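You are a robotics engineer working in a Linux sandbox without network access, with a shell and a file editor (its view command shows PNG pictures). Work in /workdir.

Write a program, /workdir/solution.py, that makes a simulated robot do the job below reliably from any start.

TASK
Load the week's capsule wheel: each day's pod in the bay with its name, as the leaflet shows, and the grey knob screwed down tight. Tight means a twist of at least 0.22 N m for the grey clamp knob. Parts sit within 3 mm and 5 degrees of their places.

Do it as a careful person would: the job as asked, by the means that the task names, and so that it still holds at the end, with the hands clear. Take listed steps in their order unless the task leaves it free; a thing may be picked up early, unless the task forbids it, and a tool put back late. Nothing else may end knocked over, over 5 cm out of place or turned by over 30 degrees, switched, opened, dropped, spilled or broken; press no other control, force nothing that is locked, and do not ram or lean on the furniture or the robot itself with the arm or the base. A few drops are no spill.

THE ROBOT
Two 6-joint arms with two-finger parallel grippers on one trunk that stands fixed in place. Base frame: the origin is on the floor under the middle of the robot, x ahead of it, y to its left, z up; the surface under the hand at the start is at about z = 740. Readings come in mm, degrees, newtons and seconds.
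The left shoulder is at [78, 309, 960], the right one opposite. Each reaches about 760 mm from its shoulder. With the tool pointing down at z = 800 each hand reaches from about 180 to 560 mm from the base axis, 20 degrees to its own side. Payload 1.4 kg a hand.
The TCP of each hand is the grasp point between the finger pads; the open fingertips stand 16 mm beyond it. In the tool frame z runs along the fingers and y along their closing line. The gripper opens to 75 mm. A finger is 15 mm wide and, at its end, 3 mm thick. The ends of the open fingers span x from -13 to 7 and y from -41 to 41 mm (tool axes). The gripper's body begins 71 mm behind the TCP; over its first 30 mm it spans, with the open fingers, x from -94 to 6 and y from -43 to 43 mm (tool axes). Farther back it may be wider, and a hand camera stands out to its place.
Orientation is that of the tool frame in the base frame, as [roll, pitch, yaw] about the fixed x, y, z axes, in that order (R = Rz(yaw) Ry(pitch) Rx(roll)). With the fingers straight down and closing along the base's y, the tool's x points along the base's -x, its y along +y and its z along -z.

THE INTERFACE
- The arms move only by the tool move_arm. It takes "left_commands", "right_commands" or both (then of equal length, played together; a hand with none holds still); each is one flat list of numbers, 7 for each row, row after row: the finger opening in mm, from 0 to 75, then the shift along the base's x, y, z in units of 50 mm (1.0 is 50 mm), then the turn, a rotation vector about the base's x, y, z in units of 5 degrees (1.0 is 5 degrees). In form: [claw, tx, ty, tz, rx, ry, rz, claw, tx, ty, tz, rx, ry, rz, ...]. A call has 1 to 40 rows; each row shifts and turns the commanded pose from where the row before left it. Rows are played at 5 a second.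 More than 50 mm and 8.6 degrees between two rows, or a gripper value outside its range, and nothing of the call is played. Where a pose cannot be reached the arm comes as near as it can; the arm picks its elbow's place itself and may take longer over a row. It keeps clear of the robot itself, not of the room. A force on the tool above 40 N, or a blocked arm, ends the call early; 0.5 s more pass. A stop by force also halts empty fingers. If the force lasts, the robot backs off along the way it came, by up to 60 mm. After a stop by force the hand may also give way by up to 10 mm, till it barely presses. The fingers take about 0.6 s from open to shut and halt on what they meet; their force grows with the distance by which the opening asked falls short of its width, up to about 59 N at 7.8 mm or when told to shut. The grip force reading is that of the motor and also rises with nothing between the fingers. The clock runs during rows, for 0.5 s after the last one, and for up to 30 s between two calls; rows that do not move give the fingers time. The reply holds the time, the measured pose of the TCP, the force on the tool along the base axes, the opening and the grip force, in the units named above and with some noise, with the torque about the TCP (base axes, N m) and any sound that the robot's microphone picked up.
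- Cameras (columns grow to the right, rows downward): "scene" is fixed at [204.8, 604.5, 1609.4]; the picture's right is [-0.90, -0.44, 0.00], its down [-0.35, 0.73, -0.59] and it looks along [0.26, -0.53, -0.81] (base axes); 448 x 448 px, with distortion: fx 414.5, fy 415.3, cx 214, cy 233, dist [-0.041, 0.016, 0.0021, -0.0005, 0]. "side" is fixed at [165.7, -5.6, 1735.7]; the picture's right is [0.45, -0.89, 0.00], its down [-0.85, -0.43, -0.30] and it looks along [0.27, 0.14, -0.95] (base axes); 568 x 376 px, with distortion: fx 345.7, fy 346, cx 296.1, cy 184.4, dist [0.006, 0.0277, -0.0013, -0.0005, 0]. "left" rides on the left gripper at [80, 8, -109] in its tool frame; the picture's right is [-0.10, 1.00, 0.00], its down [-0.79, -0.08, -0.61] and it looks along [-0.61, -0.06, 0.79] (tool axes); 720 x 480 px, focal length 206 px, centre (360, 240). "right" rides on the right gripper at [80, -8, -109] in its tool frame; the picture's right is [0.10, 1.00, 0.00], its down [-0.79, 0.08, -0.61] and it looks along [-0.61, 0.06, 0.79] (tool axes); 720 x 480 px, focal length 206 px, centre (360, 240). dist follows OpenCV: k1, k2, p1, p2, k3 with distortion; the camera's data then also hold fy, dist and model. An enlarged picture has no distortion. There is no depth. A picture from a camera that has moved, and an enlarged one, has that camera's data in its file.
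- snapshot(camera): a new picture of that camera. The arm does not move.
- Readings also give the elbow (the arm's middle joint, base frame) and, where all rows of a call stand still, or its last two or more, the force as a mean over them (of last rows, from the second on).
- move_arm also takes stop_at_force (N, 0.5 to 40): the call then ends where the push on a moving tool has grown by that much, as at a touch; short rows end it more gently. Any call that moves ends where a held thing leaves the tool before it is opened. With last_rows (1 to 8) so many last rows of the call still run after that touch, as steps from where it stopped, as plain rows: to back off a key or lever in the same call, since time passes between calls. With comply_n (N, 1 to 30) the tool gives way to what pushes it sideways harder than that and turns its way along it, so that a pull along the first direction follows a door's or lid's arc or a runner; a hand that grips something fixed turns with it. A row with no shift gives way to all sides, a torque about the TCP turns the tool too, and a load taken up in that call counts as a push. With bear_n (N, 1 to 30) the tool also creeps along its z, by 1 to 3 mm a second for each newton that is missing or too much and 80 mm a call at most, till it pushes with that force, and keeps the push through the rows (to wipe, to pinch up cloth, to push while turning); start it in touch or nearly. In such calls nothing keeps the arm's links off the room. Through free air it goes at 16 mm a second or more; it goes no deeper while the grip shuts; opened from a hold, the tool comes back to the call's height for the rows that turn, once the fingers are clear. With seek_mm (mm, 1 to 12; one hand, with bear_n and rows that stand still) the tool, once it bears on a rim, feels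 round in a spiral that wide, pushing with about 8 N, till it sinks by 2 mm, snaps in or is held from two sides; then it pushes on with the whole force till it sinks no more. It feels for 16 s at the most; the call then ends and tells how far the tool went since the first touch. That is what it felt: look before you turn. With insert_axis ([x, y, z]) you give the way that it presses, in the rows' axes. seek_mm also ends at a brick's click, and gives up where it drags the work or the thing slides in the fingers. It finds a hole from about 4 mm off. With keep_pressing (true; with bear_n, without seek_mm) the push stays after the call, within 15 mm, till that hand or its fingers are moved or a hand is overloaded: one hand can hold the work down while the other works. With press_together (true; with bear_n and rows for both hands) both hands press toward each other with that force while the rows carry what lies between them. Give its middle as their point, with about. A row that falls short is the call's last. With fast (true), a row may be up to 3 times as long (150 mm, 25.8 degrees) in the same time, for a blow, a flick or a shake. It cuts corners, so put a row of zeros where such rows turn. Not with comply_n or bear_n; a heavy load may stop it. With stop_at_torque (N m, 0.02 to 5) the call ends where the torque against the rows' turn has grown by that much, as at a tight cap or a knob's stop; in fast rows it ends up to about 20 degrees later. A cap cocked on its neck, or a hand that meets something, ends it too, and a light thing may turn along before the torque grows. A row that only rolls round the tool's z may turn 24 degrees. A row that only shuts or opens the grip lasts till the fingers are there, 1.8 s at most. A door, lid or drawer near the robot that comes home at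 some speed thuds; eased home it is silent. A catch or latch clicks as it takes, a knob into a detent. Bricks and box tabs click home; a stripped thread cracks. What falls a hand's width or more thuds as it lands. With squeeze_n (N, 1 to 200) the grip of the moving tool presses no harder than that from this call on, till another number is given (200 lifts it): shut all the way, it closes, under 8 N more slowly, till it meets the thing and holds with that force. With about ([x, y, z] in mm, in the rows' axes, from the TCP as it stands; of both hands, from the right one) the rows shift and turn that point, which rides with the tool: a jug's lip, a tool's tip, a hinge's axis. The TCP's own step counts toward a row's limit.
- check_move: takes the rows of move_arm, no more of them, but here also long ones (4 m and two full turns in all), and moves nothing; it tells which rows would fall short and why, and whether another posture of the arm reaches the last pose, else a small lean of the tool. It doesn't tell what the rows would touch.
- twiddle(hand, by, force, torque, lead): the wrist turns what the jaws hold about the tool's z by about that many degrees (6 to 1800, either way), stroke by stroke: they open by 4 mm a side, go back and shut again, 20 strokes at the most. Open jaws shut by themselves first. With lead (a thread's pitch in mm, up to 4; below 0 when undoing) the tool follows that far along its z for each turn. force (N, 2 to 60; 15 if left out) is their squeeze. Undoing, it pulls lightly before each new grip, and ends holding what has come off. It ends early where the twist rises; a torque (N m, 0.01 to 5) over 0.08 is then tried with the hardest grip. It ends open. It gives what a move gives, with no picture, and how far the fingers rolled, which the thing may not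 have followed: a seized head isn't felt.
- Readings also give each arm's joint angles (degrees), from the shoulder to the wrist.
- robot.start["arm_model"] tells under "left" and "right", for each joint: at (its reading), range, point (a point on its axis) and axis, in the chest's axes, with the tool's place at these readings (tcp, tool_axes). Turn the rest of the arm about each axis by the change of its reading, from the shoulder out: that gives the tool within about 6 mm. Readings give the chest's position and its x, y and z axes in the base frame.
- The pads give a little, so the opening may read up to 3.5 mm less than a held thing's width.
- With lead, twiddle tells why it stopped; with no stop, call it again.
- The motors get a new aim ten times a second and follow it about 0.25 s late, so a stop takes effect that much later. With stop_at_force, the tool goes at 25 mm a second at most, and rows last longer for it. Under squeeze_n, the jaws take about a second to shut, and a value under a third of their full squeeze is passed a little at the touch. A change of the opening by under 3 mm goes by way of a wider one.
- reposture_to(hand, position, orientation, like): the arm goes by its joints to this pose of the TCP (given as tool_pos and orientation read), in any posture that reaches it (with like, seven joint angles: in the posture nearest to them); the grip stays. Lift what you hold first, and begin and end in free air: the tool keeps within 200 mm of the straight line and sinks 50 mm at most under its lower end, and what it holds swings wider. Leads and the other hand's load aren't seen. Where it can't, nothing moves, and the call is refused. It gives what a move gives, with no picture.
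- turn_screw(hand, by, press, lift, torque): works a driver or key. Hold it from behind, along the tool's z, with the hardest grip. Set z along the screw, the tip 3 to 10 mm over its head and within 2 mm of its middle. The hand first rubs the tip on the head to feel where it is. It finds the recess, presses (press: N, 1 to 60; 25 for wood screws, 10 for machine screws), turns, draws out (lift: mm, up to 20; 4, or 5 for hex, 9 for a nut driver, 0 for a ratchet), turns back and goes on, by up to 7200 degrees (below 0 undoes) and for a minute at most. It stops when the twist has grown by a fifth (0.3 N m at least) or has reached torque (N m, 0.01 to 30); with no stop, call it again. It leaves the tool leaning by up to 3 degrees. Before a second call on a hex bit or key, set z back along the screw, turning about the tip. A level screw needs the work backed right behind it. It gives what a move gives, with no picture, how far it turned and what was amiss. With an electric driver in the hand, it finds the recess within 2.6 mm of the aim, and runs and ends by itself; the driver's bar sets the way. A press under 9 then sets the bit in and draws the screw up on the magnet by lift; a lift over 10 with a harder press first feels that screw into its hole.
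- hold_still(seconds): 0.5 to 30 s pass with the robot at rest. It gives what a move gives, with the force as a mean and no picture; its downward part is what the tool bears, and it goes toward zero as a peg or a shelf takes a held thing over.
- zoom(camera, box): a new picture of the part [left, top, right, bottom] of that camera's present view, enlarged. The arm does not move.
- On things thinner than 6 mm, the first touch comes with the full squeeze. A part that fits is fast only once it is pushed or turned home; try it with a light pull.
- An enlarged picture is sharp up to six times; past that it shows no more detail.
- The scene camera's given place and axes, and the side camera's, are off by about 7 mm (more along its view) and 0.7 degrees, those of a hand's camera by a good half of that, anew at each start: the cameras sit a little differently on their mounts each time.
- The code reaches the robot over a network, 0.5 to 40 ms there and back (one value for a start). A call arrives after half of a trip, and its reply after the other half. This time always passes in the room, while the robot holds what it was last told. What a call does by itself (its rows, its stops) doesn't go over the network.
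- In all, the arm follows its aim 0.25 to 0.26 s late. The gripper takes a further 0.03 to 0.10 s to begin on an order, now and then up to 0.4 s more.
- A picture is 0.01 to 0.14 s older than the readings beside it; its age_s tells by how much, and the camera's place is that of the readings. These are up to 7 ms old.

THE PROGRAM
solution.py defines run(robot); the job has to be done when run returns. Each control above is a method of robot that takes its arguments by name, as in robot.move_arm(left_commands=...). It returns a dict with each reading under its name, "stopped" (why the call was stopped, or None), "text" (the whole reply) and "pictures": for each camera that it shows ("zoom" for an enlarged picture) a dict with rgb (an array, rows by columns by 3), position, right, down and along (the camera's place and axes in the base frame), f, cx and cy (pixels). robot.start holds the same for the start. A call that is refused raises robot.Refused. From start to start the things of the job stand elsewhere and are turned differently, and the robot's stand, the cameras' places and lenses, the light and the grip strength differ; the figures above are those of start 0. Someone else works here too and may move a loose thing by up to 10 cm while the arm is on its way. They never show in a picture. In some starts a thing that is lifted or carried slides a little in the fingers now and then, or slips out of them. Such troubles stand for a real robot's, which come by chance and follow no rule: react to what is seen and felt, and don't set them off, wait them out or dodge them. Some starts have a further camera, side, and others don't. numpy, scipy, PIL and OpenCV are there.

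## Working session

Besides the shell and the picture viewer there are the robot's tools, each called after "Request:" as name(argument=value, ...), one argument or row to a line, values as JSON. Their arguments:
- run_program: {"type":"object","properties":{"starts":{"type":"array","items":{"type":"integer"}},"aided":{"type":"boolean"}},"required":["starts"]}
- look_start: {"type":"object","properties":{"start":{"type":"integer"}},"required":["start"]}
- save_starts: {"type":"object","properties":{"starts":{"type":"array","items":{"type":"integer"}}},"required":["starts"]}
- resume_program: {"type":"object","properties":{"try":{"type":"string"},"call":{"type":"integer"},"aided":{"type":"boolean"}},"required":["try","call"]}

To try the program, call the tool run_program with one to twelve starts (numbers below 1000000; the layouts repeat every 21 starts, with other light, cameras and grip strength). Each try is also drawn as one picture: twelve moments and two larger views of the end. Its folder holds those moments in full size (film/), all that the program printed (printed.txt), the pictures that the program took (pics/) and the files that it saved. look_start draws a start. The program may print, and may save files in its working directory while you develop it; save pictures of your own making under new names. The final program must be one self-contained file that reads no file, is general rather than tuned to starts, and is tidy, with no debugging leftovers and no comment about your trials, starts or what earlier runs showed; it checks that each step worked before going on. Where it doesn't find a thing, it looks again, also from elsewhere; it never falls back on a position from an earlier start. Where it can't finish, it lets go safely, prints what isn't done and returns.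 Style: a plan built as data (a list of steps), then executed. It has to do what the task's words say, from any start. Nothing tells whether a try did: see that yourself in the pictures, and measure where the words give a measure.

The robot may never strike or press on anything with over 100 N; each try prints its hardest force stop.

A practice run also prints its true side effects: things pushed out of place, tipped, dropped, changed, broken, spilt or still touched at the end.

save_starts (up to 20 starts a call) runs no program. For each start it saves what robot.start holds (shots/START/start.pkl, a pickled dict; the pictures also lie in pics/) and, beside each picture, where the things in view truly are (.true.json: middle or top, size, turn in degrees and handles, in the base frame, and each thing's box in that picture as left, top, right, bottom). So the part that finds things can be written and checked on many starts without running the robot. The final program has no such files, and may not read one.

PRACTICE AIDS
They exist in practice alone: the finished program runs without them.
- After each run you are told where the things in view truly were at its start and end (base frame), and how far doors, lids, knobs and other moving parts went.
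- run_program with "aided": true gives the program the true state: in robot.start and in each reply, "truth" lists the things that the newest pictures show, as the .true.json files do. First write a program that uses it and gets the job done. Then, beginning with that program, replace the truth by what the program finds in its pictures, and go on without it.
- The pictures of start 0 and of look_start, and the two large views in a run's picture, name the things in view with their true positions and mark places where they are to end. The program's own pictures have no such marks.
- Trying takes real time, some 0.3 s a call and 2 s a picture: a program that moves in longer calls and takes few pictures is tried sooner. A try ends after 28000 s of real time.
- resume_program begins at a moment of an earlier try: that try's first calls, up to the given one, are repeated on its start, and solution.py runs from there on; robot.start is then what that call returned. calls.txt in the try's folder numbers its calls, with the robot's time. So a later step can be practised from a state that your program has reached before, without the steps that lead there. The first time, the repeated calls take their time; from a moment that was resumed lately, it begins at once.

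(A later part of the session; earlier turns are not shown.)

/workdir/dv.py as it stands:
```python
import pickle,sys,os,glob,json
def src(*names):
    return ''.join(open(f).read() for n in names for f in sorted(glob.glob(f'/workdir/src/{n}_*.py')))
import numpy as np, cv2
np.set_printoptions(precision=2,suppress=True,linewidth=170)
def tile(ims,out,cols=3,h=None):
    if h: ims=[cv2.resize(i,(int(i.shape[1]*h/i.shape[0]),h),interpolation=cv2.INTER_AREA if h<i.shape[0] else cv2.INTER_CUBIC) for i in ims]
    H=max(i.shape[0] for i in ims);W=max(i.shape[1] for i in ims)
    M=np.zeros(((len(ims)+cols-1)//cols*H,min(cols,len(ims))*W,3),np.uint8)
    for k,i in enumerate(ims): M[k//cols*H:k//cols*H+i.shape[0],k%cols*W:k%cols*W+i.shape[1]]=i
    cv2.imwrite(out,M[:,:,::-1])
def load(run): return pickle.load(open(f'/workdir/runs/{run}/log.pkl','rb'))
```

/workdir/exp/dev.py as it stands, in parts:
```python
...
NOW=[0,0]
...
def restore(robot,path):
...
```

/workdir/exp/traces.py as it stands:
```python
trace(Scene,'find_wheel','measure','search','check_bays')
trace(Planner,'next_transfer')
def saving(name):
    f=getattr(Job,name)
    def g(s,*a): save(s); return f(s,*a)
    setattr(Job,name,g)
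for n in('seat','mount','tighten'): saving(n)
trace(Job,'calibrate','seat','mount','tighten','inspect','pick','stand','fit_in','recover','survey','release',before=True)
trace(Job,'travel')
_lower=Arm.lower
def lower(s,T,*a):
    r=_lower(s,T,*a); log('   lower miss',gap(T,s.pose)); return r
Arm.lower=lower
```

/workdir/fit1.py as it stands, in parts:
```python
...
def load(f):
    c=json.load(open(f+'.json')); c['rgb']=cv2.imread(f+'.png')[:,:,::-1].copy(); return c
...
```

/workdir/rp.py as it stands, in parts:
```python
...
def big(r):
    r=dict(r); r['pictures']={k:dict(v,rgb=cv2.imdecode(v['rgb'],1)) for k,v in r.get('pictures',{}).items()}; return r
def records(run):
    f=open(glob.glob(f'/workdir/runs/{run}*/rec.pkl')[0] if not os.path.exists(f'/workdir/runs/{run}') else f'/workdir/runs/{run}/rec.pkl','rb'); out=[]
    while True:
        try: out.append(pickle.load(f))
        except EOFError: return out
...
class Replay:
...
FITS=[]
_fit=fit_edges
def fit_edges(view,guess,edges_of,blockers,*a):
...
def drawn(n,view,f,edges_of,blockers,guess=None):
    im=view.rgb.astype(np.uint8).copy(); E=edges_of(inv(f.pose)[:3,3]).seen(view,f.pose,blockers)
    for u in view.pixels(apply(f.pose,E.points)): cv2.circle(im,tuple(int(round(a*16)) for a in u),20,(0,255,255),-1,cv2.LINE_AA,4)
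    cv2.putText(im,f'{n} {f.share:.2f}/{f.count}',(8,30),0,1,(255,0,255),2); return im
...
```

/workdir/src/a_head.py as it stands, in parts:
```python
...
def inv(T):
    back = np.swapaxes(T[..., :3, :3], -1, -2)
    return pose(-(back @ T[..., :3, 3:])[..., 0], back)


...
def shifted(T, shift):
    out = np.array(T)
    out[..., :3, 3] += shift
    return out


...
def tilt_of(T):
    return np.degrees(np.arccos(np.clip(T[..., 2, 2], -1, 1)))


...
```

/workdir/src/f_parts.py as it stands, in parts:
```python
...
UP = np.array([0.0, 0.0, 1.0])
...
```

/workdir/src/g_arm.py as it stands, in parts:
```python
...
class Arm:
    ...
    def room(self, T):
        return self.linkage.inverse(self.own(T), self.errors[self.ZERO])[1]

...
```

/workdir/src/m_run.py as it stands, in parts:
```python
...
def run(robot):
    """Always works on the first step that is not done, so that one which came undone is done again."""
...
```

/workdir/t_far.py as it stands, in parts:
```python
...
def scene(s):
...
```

Request:
run_program(
  starts=[3,9],
)

```text
start 3: the program ran to its end; ended at 880 s after 715 calls; force stops 0; side effects: none; picture: runs/016_start3/film.png
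truly, at the start (base frame, mm): red monday pod middle [482.0, 210.0, 766.0], turned -158.0 degrees; orange tuesday pod middle [645.0, 387.0, 763.0], turned -117.0 degrees; yellow wednesday pod middle [410.0, -167.0, 754.0], turned -92.0 degrees; green thursday pod middle [396.0, 294.0, 754.0], turned 110.0 degrees; blue friday pod middle [481.0, -134.0, 766.0], turned -43.0 degrees; purple saturday pod middle [509.0, 358.0, 766.0], turned -106.0 degrees; pink sunday pod middle [706.0, -133.0, 766.0], turned -79.0 degrees; grey clamp knob middle [607.0, 284.0, 763.0], turned -176.0 degrees; green t-shirt middle [371.0, 800.0, 770.0], its own corners (two of the hem, then the upper outer ends) [[271.0, 816.0, 746.0], [415.0, 882.0, 753.0], [413.0, 854.0, 745.0], [291.0, 758.0, 745.0]], the middle of its top edge [406.0, 781.0, 754.0], 22% lying open; pod wheel middle [550.0, 60.0, 780.0], turned -90.0 degrees
truly, at the end (base frame, mm): red monday pod middle [498.0, 59.0, 780.0], turned -90.0 degrees; orange tuesday pod middle [520.0, 94.0, 793.0], turned -49.0 degrees; yellow wednesday pod middle [381.0, -35.0, 754.0], turned 90.0 degrees; green thursday pod middle [396.0, 294.0, 754.0], turned 110.0 degrees; blue friday pod middle [481.0, -134.0, 766.0], turned -43.0 degrees; purple saturday pod middle [509.0, 358.0, 766.0], turned -106.0 degrees; pink sunday pod middle [706.0, -133.0, 766.0], turned -79.0 degrees; grey clamp knob middle [607.0, 284.0, 763.0], turned -176.0 degrees; divider middle [565.0, -550.0, 774.0], turned 0.0 degrees; slotted block middle [565.0, -550.0, 750.0], turned 0.0 degrees; cloth tray middle [325.0, -775.0, 762.0], turned -90.0 degrees
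Setback in 'put the Tuesday pod in its bay': the Tuesday pod does not go in
Setback in 'put the Wednesday pod in its bay': the Wednesday pod does not go in
Setback in 'put the Wednesday pod in its bay': the Wednesday pod could not be lined up
Setback in 'put the Wednesday pod in its bay': the Wednesday pod could not be lined up
Setback in 'put the Wednesday pod in its bay': the fingers did not get round the Wednesday pod
Setback in 'put the Wednesday pod in its bay': the Wednesday pod could not be lined up
Setback in 'put the Wednesday pod in its bay': the Wednesday pod could not be lined up
Setback in 'put the Wednesday pod in its bay': the Wednesday pod could not be lined up
Not done: put the Wednesday pod in its bay; put the Thursday pod in its bay; put the Friday pod in its bay; put the Saturday pod in its bay; put the Sunday pod in its bay; check the pods; set the knob on the stud; screw the knob down tight

start 9: the program ran to its end; ended at 318 s after 323 calls; force stops 0; side effects: none; picture: runs/016_start9/film.png
truly, at the start (base frame, mm): red monday pod middle [409.0, 38.0, 754.0], turned -114.0 degrees; orange tuesday pod middle [439.0, 550.0, 754.0], turned -168.0 degrees; yellow wednesday pod middle [615.0, -140.0, 754.0], turned 24.0 degrees; green thursday pod middle [714.0, 198.0, 766.0], turned -9.0 degrees; blue friday pod middle [538.0, 50.0, 766.0], turned 21.0 degrees; purple saturday pod middle [404.0, 374.0, 754.0], turned -14.0 degrees; pink sunday pod middle [498.0, -81.0, 766.0], turned 175.0 degrees; grey clamp knob middle [590.0, 492.0, 763.0], turned -128.0 degrees; pod wheel middle [550.0, 210.0, 780.0], turned -90.0 degrees
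truly, at the end (base frame, mm): red monday pod middle [498.0, 211.0, 780.0], turned -90.0 degrees; orange tuesday pod middle [517.0, 251.0, 780.0], turned -141.0 degrees; yellow wednesday pod middle [562.0, 261.0, 780.0], turned 167.0 degrees; green thursday pod middle [597.0, 233.0, 780.0], turned 115.0 degrees; blue friday pod middle [538.0, 50.0, 766.0], turned 21.0 degrees; purple saturday pod middle [404.0, 374.0, 754.0], turned -14.0 degrees; pink sunday pod middle [498.0, -81.0, 766.0], turned 175.0 degrees; grey clamp knob middle [590.0, 492.0, 763.0], turned -128.0 degrees; cloth tray middle [325.0, -625.0, 762.0], turned -90.0 degrees; divider middle [565.0, -400.0, 774.0], turned 0.0 degrees; slotted block middle [565.0, -400.0, 750.0], turned 0.0 degrees; pod wheel middle [550.0, 210.0, 780.0], turned -90.0 degrees
Setback in 'put the Friday pod in its bay': there is no way to take hold of the Friday pod
Setback in 'put the Friday pod in its bay': there is no way to take hold of the Friday pod
Setback in 'put the Friday pod in its bay': there is no way to take hold of the Friday pod
Setback in 'put the Friday pod in its bay': there is no way to take hold of the Friday pod
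Setback in 'put the Friday pod in its bay': there is no way to take hold of the Friday pod
Setback in 'put the Friday pod in its bay': there is no way to take hold of the Friday pod
Setback in 'put the Friday pod in its bay': there is no way to take hold of the Friday pod
Not done: put the Friday pod in its bay; put the Saturday pod in its bay; put the Sunday pod in its bay; check the pods; set the knob on the stud; screw the knob down tight
```

```bash
cd /workdir; grep -n -E "SETBACK|STOP|SOUND|cpu|> (seat|mount|inspect|stand|recover)|check_bays|next_tr" runs/016_start3/log.txt | cut -c1-150 | head -42; awk '/> seat Tue/{c++} c==1' runs/016_start3/log.txt | grep -v "measure.*\] ->" | tail -52 | cut -c1-150
```

```text
22:[20 36s] > seat Mon
38:[34 42s]    next_transfer True -> <left Mon w40 slant5 room8 FINAL> 
46:[44 58s]    next_transfer True -> <left Mon w40 slant5 room8 FINAL> 
66:[68 82s]    check_bays left  -> [Mon] 
67:[68 82s] > seat Tue
82:[81 89s]    next_transfer True -> <left Tue w40 slant45 room52 [-165.  -90.    2.] h0.0 t0.0> 
89:[90 105s]    next_transfer True -> <left Tue w40 slant45 room46 FINAL> 
121:[131 150s] SETBACK in fit_in the Tuesday pod does not go in
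122:[131 150s] > recover
123:[132 152s]    next_transfer False -> <left Tue w40 slant45 room51 [-165.  -90.    2.] h0.0 t0.0> 
124:[132 152s] > stand [-165.  -90.    2.] h0.0 t0.0
128:[138 165s] > seat Tue
144:[152 172s]    next_transfer True -> <left Tue w40 slant10 room23 FINAL> 
152:[162 188s]    next_transfer True -> <left Tue w40 slant10 room24 FINAL> 
184:[202 238s]    check_bays left  -> [Mon,Tue] 
185:[202 238s] > seat Wed
199:[214 244s]    next_transfer True -> <right Wed w57 slant0 room20 [-165.  -90.    2.] h90.0 t0.0> 
206:[223 258s]    next_transfer True -> <right Wed w57 slant1 room20 [-165.  -90.    2.] h90.0 t0.0> 
207:[223 258s] > stand [-165.  -90.    2.] h90.0 t0.0
224:[241 272s]    next_transfer True -> <left Wed w40 slant20 room32 FINAL> 
232:[251 287s]    next_transfer True -> <left Wed w40 slant20 room34 FINAL> 
288:[324 381s] SETBACK in fit_in the Wednesday pod does not go in
289:[324 381s] > recover
290:[325 383s]    next_transfer False -> <left Wed w40 slant20 room54 [-165.  -90.    2.] h0.0 t0.0> 
291:[325 383s] > stand [-165.  -90.    2.] h0.0 t0.0
295:[331 396s] > seat Wed
309:[343 402s]    next_transfer True -> <left Wed w40 slant20 room32 FINAL> 
317:[353 418s]    next_transfer True -> <left Wed w40 slant20 room32 FINAL> 
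346:[388 465s] SETBACK in fit_in the Wednesday pod could not be lined up
347:[388 465s] > recover
348:[389 468s]    next_transfer False -> <left Wed w40 slant18 room52 [-165.  -90.    2.] h0.0 t0.0> 
349:[389 468s] > stand [-165.  -90.    2.] h0.0 t0.0
354:[396 479s] > seat Wed
368:[408 485s]    next_transfer True -> <left Wed w40 slant20 room32 FINAL> 
377:[421 504s]    next_transfer True -> <left Wed w40 slant20 room32 FINAL> 
406:[456 551s] SETBACK in fit_in the Wednesday pod could not be lined up
407:[456 551s] > recover
408:[457 553s]    next_transfer False -> <left Wed w40 slant20 room51 [-165.  -90.    2.] h0.0 t0.0> 
409:[457 553s] > stand [-165.  -90.    2.] h0.0 t0.0
413:[463 566s] > seat Wed
427:[475 572s]    next_transfer True -> <left Wed w40 slant20 room32 FINAL> 
436:[488 592s] SETBACK in pick the fingers did not get round the Wednesday pod
[68 82s] > survey Tue
[69 86s]    travel left [-224.2  177.   288. ] h-177.8 t153.0 -> None 
[70 89s]    travel right [-238.9 -198.1  288. ] h179.5 t153.0 -> None 
[71 89s]    learn left fit0.98/516 [ 0.2  2.2 -0.8  0.1  0.   0.1]
[72 89s]    learn right fit0.97/510 [-2.1  2.6 -0.1  0.1  0.   0.3]
[81 89s]    search [left,right] [Tue,Wed,Thu,Fri,Sat,Sun,cla] -> [] 
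[81 89s]    next_transfer True -> <left Tue w40 slant45 room52 [-165.  -90.    2.] h0.0 t0.0> 
[81 89s] > pick <left Tue w40 slant45 room52 [-165.  -90.    2.] h0.0 t0.0>
[82 95s]    travel right [-271.4 -497.2  268. ] h179.5 t160.0 -> None 
[83 99s]    travel left [ 83.1 321.2  67. ] h-110.8 t148.5 -> None 
[84 99s]    measure left Tue -> [ 96.1 329.1   9.6] h154.9 t15.3 [ 3.2  3.3 -2.2  0.7  0.1  0.1] fit1.00/113
[87 101s]    measure left Tue -> [ 96.6 327.   10.4] h154.7 t15.5 [ 0.5 -2.1  0.8 -0.3  0.  -0.3] fit0.96/99
[90 105s]    measure left Tue -> [ 95.3 327.4  50.2] h154.1 t15.5 [ 0.   1.   0.3  0.  -0.8 -0.6] fit0.95/58
[90 105s]    next_transfer True -> <left Tue w40 slant45 room46 FINAL> 
[90 105s] > fit_in [-32.4  40.7  28. ] h128.6 t0.0
[91 108s]    travel left [-40.   34.5  77.4] h-141.0 t134.7 -> None 
[92 108s]    learn left fit0.87/342 [ 0.2 -0.7  0.8 -0.  -0.3  0. ]
[93 108s]    measure left Tue -> [-32.3  40.7  68.5] h128.6 t0.6 [ 0.3  0.2 -0.  -0.  -0.1 -0.1] fit1.00/62
[95 112s]    lower miss [-1.7 -0.5 -1.7 -0.   0.4 -0.1]
[96 112s]    learn left fit0.86/264 [ 1.   1.7 -0.  -0.1 -0.1  0.4]
[97 112s]    measure left Tue -> [-35.5  39.3  37.7] h129.9 t1.1 [-0.5  0.7 -0.1  1.1 -0.1  1.6] fit1.00/27
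[99 117s]    lower miss [ 0.   1.2 -0.9  0.4  0.1  0.1]
[100 117s]    learn left fit0.87/268 [ 0.2  0.3  0.  -0.  -0.   0.2]
[101 117s]    measure left Tue -> [-32.5  42.   38.6] h129.0 t0.7 [0.1 0.3 0.  0.2 0.3 0.4] fit0.96/27
[103 121s]    lower miss [-0.1 -0.3 -0.  -0.2 -0.1  0.1]
[104 121s]    learn left fit0.88/276 [ 0.1 -0.  -0.1 -0.  -0.   0.1]
[105 121s]    measure left Tue -> [-32.5  40.5  39.5] h128.9 t0.2 [ 0.1  0.2 -0.   0.   0.1  0.2] fit0.96/26
[107 123s]    learn left fit0.86/254 [-0.8 -1.9 -0.5 -0.  -0.  -0. ]
[109 128s]    lower miss [-2.6 -0.3 -1.8  0.   0.4 -0. ]
[110 128s]    learn left fit0.87/260 [ 0.7  1.7  0.5  0.  -0.1  0.3]
[111 128s]    measure left Tue -> [-41.   34.7  37.7] h131.0 t3.7 [-5.3 -4.1  0.4 -3.3 -1.8  2.6] fit0.88/30
[113 132s]    lower miss [ 0.7  0.2  0.4 -0.   0.   0.1]
[114 132s]    learn left fit0.85/258 [ 0.5 -0.1 -0.  -0.  -0.1  0.1]
[115 132s]    measure left Tue -> [-30.9  41.9  40.3] h127.8 t3.0 [ 1.2  1.   0.4  2.4  1.7 -0.9] fit0.94/32
[117 136s]    lower miss [-0.1  0.6 -0.4 -0.  -0.2 -0. ]
[118 136s]    learn left fit0.87/256 [ 0.1 -0.1  0.2 -0.  -0.1  0. ]
[119 136s]    measure left Tue -> [-35.4  38.7  39.3] h128.2 t0.2 [-2.9 -2.7  0.4  0.1  0.1 -0.3] fit0.97/28
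[121 141s]    lower miss [-0.4  0.2 -1.6  0.1  0.2 -0.2]
[122 141s]    learn left fit0.86/248 [ 0.2  0.4  0.4  0.  -0.1  0.1]
[123 141s]    measure left Tue -> [-33.2  40.9  37.6] h129.0 t0.4 [-0.1  0.3 -0.1  0.3 -0.1  0.6] fit0.97/29
[125 143s]    learn left fit0.88/243 [-0.3  0.2 -0.8  0.1  0.1  0.1]
[127 148s]    lower miss [-1.   0.1 -1.1  0.1  0.1  0.3]
[128 148s]    learn left fit0.87/255 [ 0.5 -0.   0.8  0.  -0.2  0.1]
[129 148s]    measure left Tue -> [-33.6  40.6  37.8] h128.1 t0.3 [ 0.2 -0.3 -0.  -0.1  0.1 -0.7] fit0.97/31
[131 150s]    learn left fit0.87/233 [-0.5  0.4 -1.1  0.1  0.1 -0. ]
[131 150s] SETBACK in fit_in the Tuesday pod does not go in
[131 150s] > recover
[132 152s]    next_transfer False -> <left Tue w40 slant45 room51 [-165.  -90.    2.] h0.0 t0.0> 
[132 152s] > stand [-165.  -90.    2.] h0.0 t0.0
[133 157s]    travel left [-165.5  -88.4   43.1] h87.5 t135.0 -> None 
[134 157s]    measure left Tue -> [-167.7  -99.2   33.4] h-3.7 t0.2 [-1.1 -8.1 -0.9  0.1  0.6 -3.6] fit0.94/58
[135 160s] > release 9.00
```

```bash
cd /workdir; sed -i 's/^_fit=fit_edges/exec(open("\/workdir\/exp\/traces.py").read()) if 0 else None\n_fit=fit_edges/' rp.py; cat > t2.py <<'E'
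from rp import *
import rp
rec=records(sys.argv[1]); ns=eval(sys.argv[2]); a,b=min(ns),max(ns)
_log=rp.log
rp.log=lambda *x: _log(*x) if a<=NOW[0]<=b and len(sys.argv)>4 else None
keep={}
_f=rp.fit_edges
def fe(*x):
    f=_f(*x); e=rp.FITS[-1]
    if e[0] in ns and (e[0] not in keep or f.share>=keep[e[0]][2].share): keep[e[0]]=e
    return f
rp.fit_edges=fe
R=Replay(rec,b+1)
states=sorted(int(f.split('_')[-1][:-4]) for f in glob.glob(f'runs/{sys.argv[1]}/state_*.pkl')); states=[s for s in states if s<a]
try:
    if states:
        R.last=max(j for j in range(states[-1]+1) if rec[j][0] not in('zoom','snapshot')); R.i=states[-1]; R.hold_still=lambda seconds: rec[R.last][2]
        job=restore(R,f'runs/{sys.argv[1]}/state_{states[-1]}.pkl'); rp.Job=lambda robot:job
        job.inspected=job.inspected
    run(R)
except End: pass
tile([drawn(*keep[n]) if n in keep else list(big(rec[n][2])['pictures'].values())[0]['rgb'] for n in ns if rec[n][0] in('zoom','snapshot')],'v/a.png',int(sys.argv[3]) if len(sys.argv)>3 else 3,360)
E
python t2.py 016_start3 '[87,90,93,96,97,105,107,111,119]'
```

```text
(no output)
```

View /workdir/v/a.png

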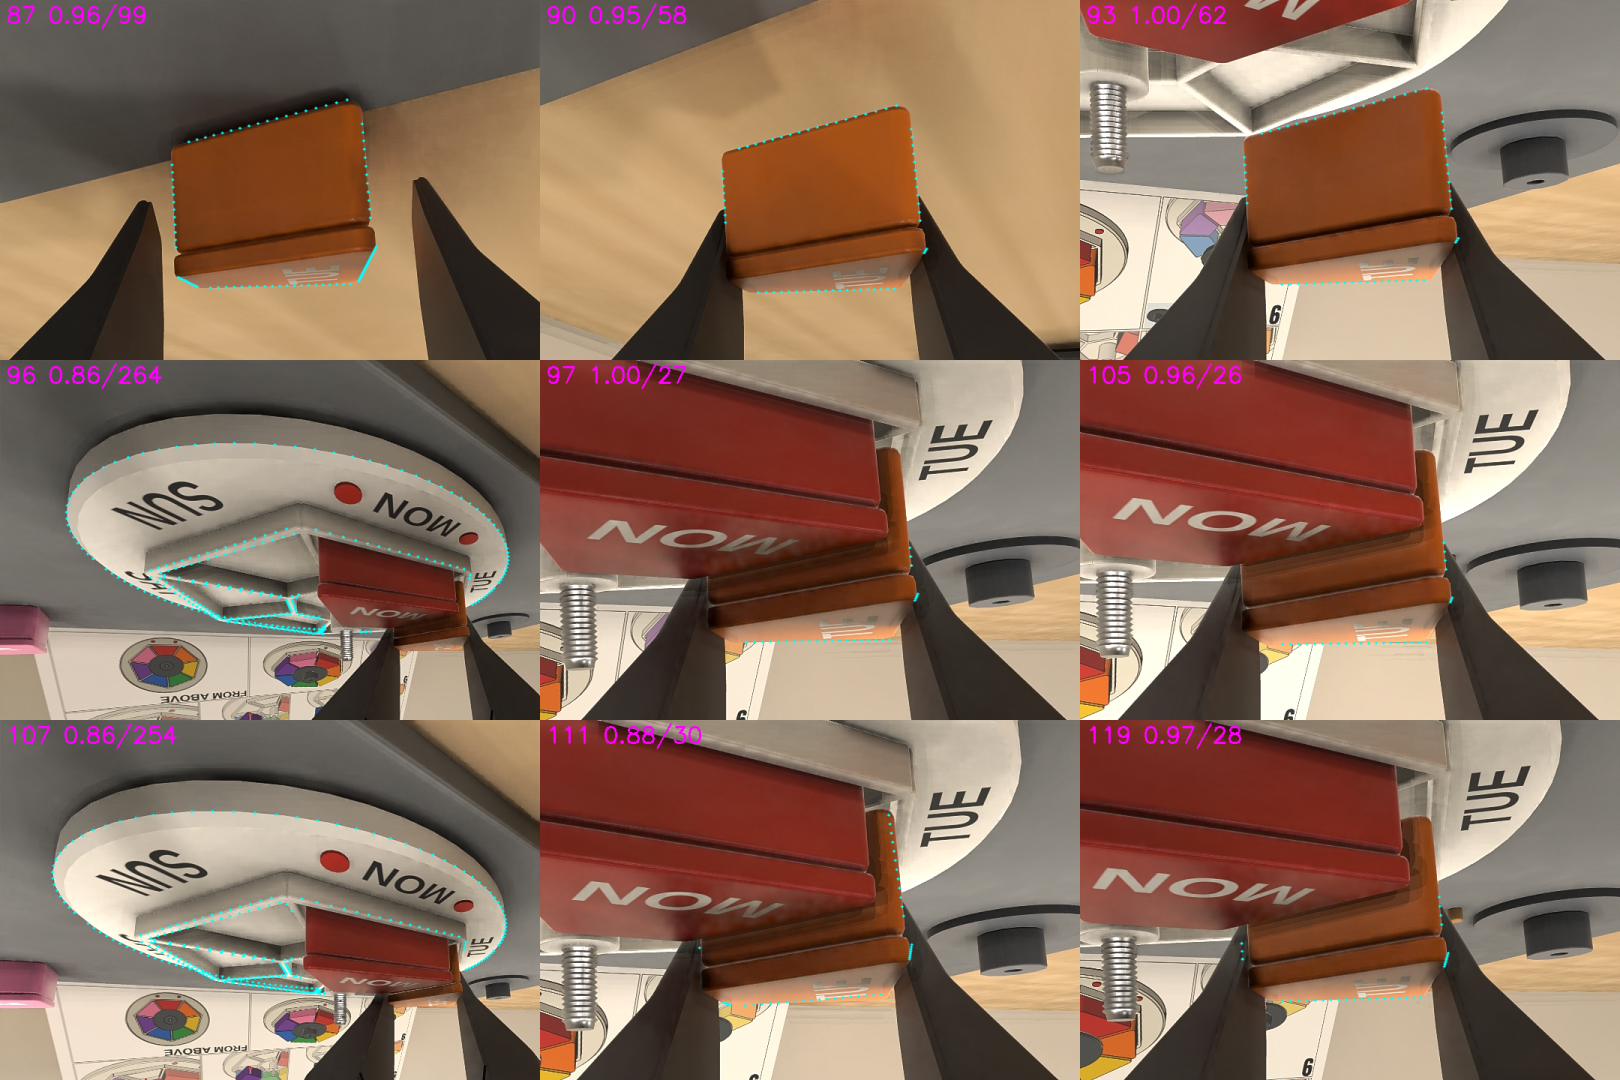

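```bash
cd /workdir; L=runs/016_start3/log.txt; sed -n '/^\[162 /,/^\[202 /p' $L | grep -E "measure|lower" | cut -c1-130 | tail -8; sed -n '/^\[251 /,/^\[290 /p' $L | cut -c1-130 | head -36; python t2.py 016_start3 '[200,202,251,253,254,257,258,320,323]'
```

```text
[183 218s]    lower miss [-2.4  0.7 -3.1  0.1  0.6 -0.1]
[185 218s]    measure left Tue -> [-34.8  41.8  36.2] h128.6 t0.5 [ 0.2  0.3 -0.3  0.2 -0.2  0.1] fit0.98/47
[187 223s]    lower miss [-1.7  1.6 -3.2  0.1  0.5  0.1]
[189 223s]    measure left Tue -> [-34.8  41.4  36.6] h128.6 t0.7 [-0.2 -0.1  0.2  0.   0.2  0.1] fit1.00/46
[191 228s]    lower miss [-2.2  1.  -2.7  0.2  0.6  0.1]
[193 228s]    measure left Tue -> [-34.6  42.   36.5] h128.7 t0.5 [ 0.1  0.1 -0.1  0.  -0.1 -0. ] fit1.00/48
[195 233s]    lower miss [-1.8  0.7 -2.9  0.2  0.3 -0.2]
[197 233s]    measure left Tue -> [-33.7  41.8  35.8] h128.3 t0.4 [ 0.5  0.5 -0.6  0.1 -0.5 -0.1] fit1.00/47
[251 287s]    measure left Wed -> [-164.   -85.1   37.7] h88.4 t0.3 [ 0.5  1.5  0.4 -0.1  0.1 -0.2] fit1.00/67
[251 287s]    next_transfer True -> <left Wed w40 slant20 room34 FINAL> 
[251 287s] > fit_in [11.6 50.7 28. ] h77.1 t0.0
[252 291s]    travel left [ 1.6 52.8 78.4] h167.1 t159.8 -> None 
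[253 291s]    learn left fit0.95/265 [ 0.7  1.  -0.7 -0.2  0.   0. ]
[254 291s]    measure left Wed -> [ 5.4 51.3 63.6] h77.8 t1.4 [-0.4  0.2  0.5  0.5  0.7  0.6] fit1.00/68
[256 294s]    lower miss [-2.4  0.  -2.2  0.2 -0.1  0.1]
[257 294s]    learn left fit0.93/227 [ 0.2 -0.2  0.1 -0.1 -0.1 -0. ]
[258 294s]    measure left Wed -> [-3.2 52.6 43. ] h78.1 t1.2 [-12.3   1.6   5.8   0.8   0.3   0.8] fit0.88/53
[260 299s]    lower miss [ 1.  -1.   2.1 -0.4 -0.4 -0.3]
[261 299s]    learn left fit0.92/222 [ 0.1  0.2 -0.6 -0.1  0.   0. ]
[262 299s]    measure left Wed -> [17.1 49.1 39.7] h77.7 t2.6 [ 4.6 -0.3 -2.4 -0.6 -2.   0.9] fit0.86/51
[264 305s]    lower miss [-0.3  0.2  1.4  0.1 -0.2 -0.1]
[265 305s]    learn left fit0.94/236 [ 0.1  0.2 -0.  -0.1 -0.  -0. ]
[266 305s]    measure left Wed -> [15.8 50.9 38.6] h79.1 t2.5 [ 4.7  0.2 -2.3 -0.5 -2.3  2. ] fit0.87/41
[268 310s]    lower miss [-3.6  1.7 -2.4  0.2  0.8  0.1]
[269 310s]    learn left fit0.94/242 [ 0.1 -1.2  0.  -0.1 -0.1 -0.2]
[270 310s]    measure left Wed -> [ 4.9 52.7 38.3] h74.5 t2.7 [-2.8 -0.8  1.3 -0.7  1.8 -2.8] fit0.89/48
[272 316s]    lower miss [ 1.7 -1.2 -0.1 -0.5 -0.5 -0.1]
[273 316s]    learn left fit0.92/234 [ 0.2  1.  -0.4 -0.  -0.   0.1]
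[274 316s]    measure left Wed -> [13.8 50.4 40.3] h80.7 t2.4 [ 0.6  2.   0.5  2.1 -1.2  3.8] fit0.88/44
[276 322s]    lower miss [ 0.8 -0.9  1.5 -0.1 -0.6  0.1]
[277 322s]    learn left fit0.93/232 [ 0.  -0.2 -0.1 -0.1 -0.   0. ]
[278 322s]    measure left Wed -> [12.8 50.1 41.2] h79.0 t1.1 [ 0.3  0.2  0.1  1.  -0.1  1.8] fit0.84/36
[280 324s]    learn left fit0.91/223 [-0.4  0.1 -0.8 -0.   0.1 -0.1]
[282 330s]    lower miss [-0.2 -1.5  2.5 -0.2 -0.6  0. ]
[283 330s]    learn left fit0.93/234 [ 0.3 -0.3  0.7 -0.2 -0.2 -0. ]
[284 330s]    measure left Wed -> [10.5 49.5 41.9] h77.2 t0.3 [-0.7  0.2  0.5  0.3  0.3  0.1] fit0.85/34
[286 335s]    lower miss [ 0.8 -0.1  2.2  0.  -0.4 -0.3]
[287 335s]    learn left fit0.94/226 [-0.  -0.3  0.1 -0.   0.  -0. ]
[288 335s]    measure left Wed -> [13.1 50.6 41.3] h76.9 t0.6 [ 0.6 -0.2 -0.3 -0.1 -0.2  0.1] fit0.86/38
[290 341s]    lower miss [ 0.7 -0.5  1.9 -0.2 -0.4  0. ]
```

View /workdir/v/a.png

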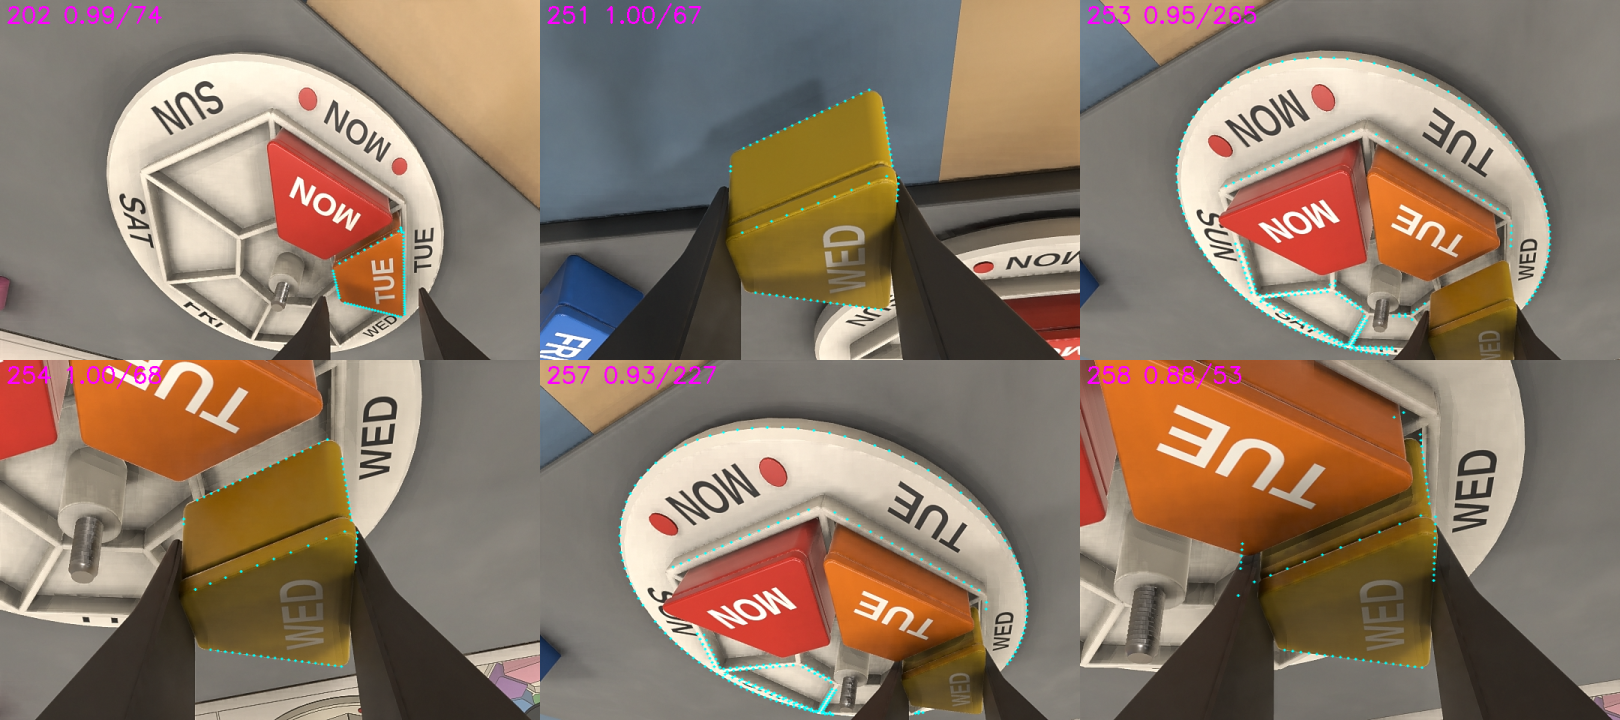

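```bash
cd /workdir; cat > t4.py <<'E'
from rp import *
import rp
def state(run,n=None):
    rec=records(run); ns=sorted(int(f.split('_')[-1][:-4]) for f in glob.glob(f'runs/{run}/state_*.pkl')); n=ns[-1] if n is None else n
    R=Replay(rec); R.last=max(j for j in range(n+1) if rec[j][0] not in('zoom','snapshot')); R.i=n; R.hold_still=lambda seconds: rec[R.last][2]
    return restore(R,f'runs/{run}/state_{n}.pkl')
if __name__=='__main__':
    job=state('016_start9'); pod=job.scene.pods[4]
    for a in job.arms:
        print(a.side,a.errors[a.ZERO],inv(a.base)[:3,3])
        T=pod.goal@pod.grips.poses; sl=180-tilt_of(T); ok=(pod.grips.widths==40)&(sl<70)
        print([(int(round(s)),round(float(r)),round(float(r2))) for s,r,r2 in zip(sl[ok],a.room(T[ok]),a.room(shifted(T[ok],40*UP))) if r>-22])
    d=pickle.load(open('shots/0/start.pkl','rb')); print(d['arm_model']['left']['range'],job.arms[0].linkage.crank)
E
python t4.py
```

```text
left [-0.  -0.4 -0.2 -0.7 -2.   0.9] [535.3 205.7 752. ]
[(0, -20, -27), (5, -16, -23), (10, -13, -19), (15, -11, -16), (20, -3, -14), (25, 0, -12), (30, 1, -11), (35, 0, -11), (40, -3, -11), (45, -11, -12), (50, -13, -13), (55, -17, -15), (60, -21, -19), (20, -20, -27), (25, -16, -23), (30, -12, -20), (35, -10, -17), (40, 0, -14), (45, 3, -12), (50, 4, -11), (55, 3, -11), (60, 0, -11), (65, -11, -13)]
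right [-0.2 -0.2 -0.8 -1.   0.2  1.9] [535.7 200.2 752. ]
[(60, -19, -20), (65, 1, 2)]
[[-148.0, 173.0], [-88.0, 118.0], [0.0, 0.0], [2.0, 175.0], [-88.0, 88.0], [2.0, 178.0], [-118.0, 118.0]] 13.765358151354292
```

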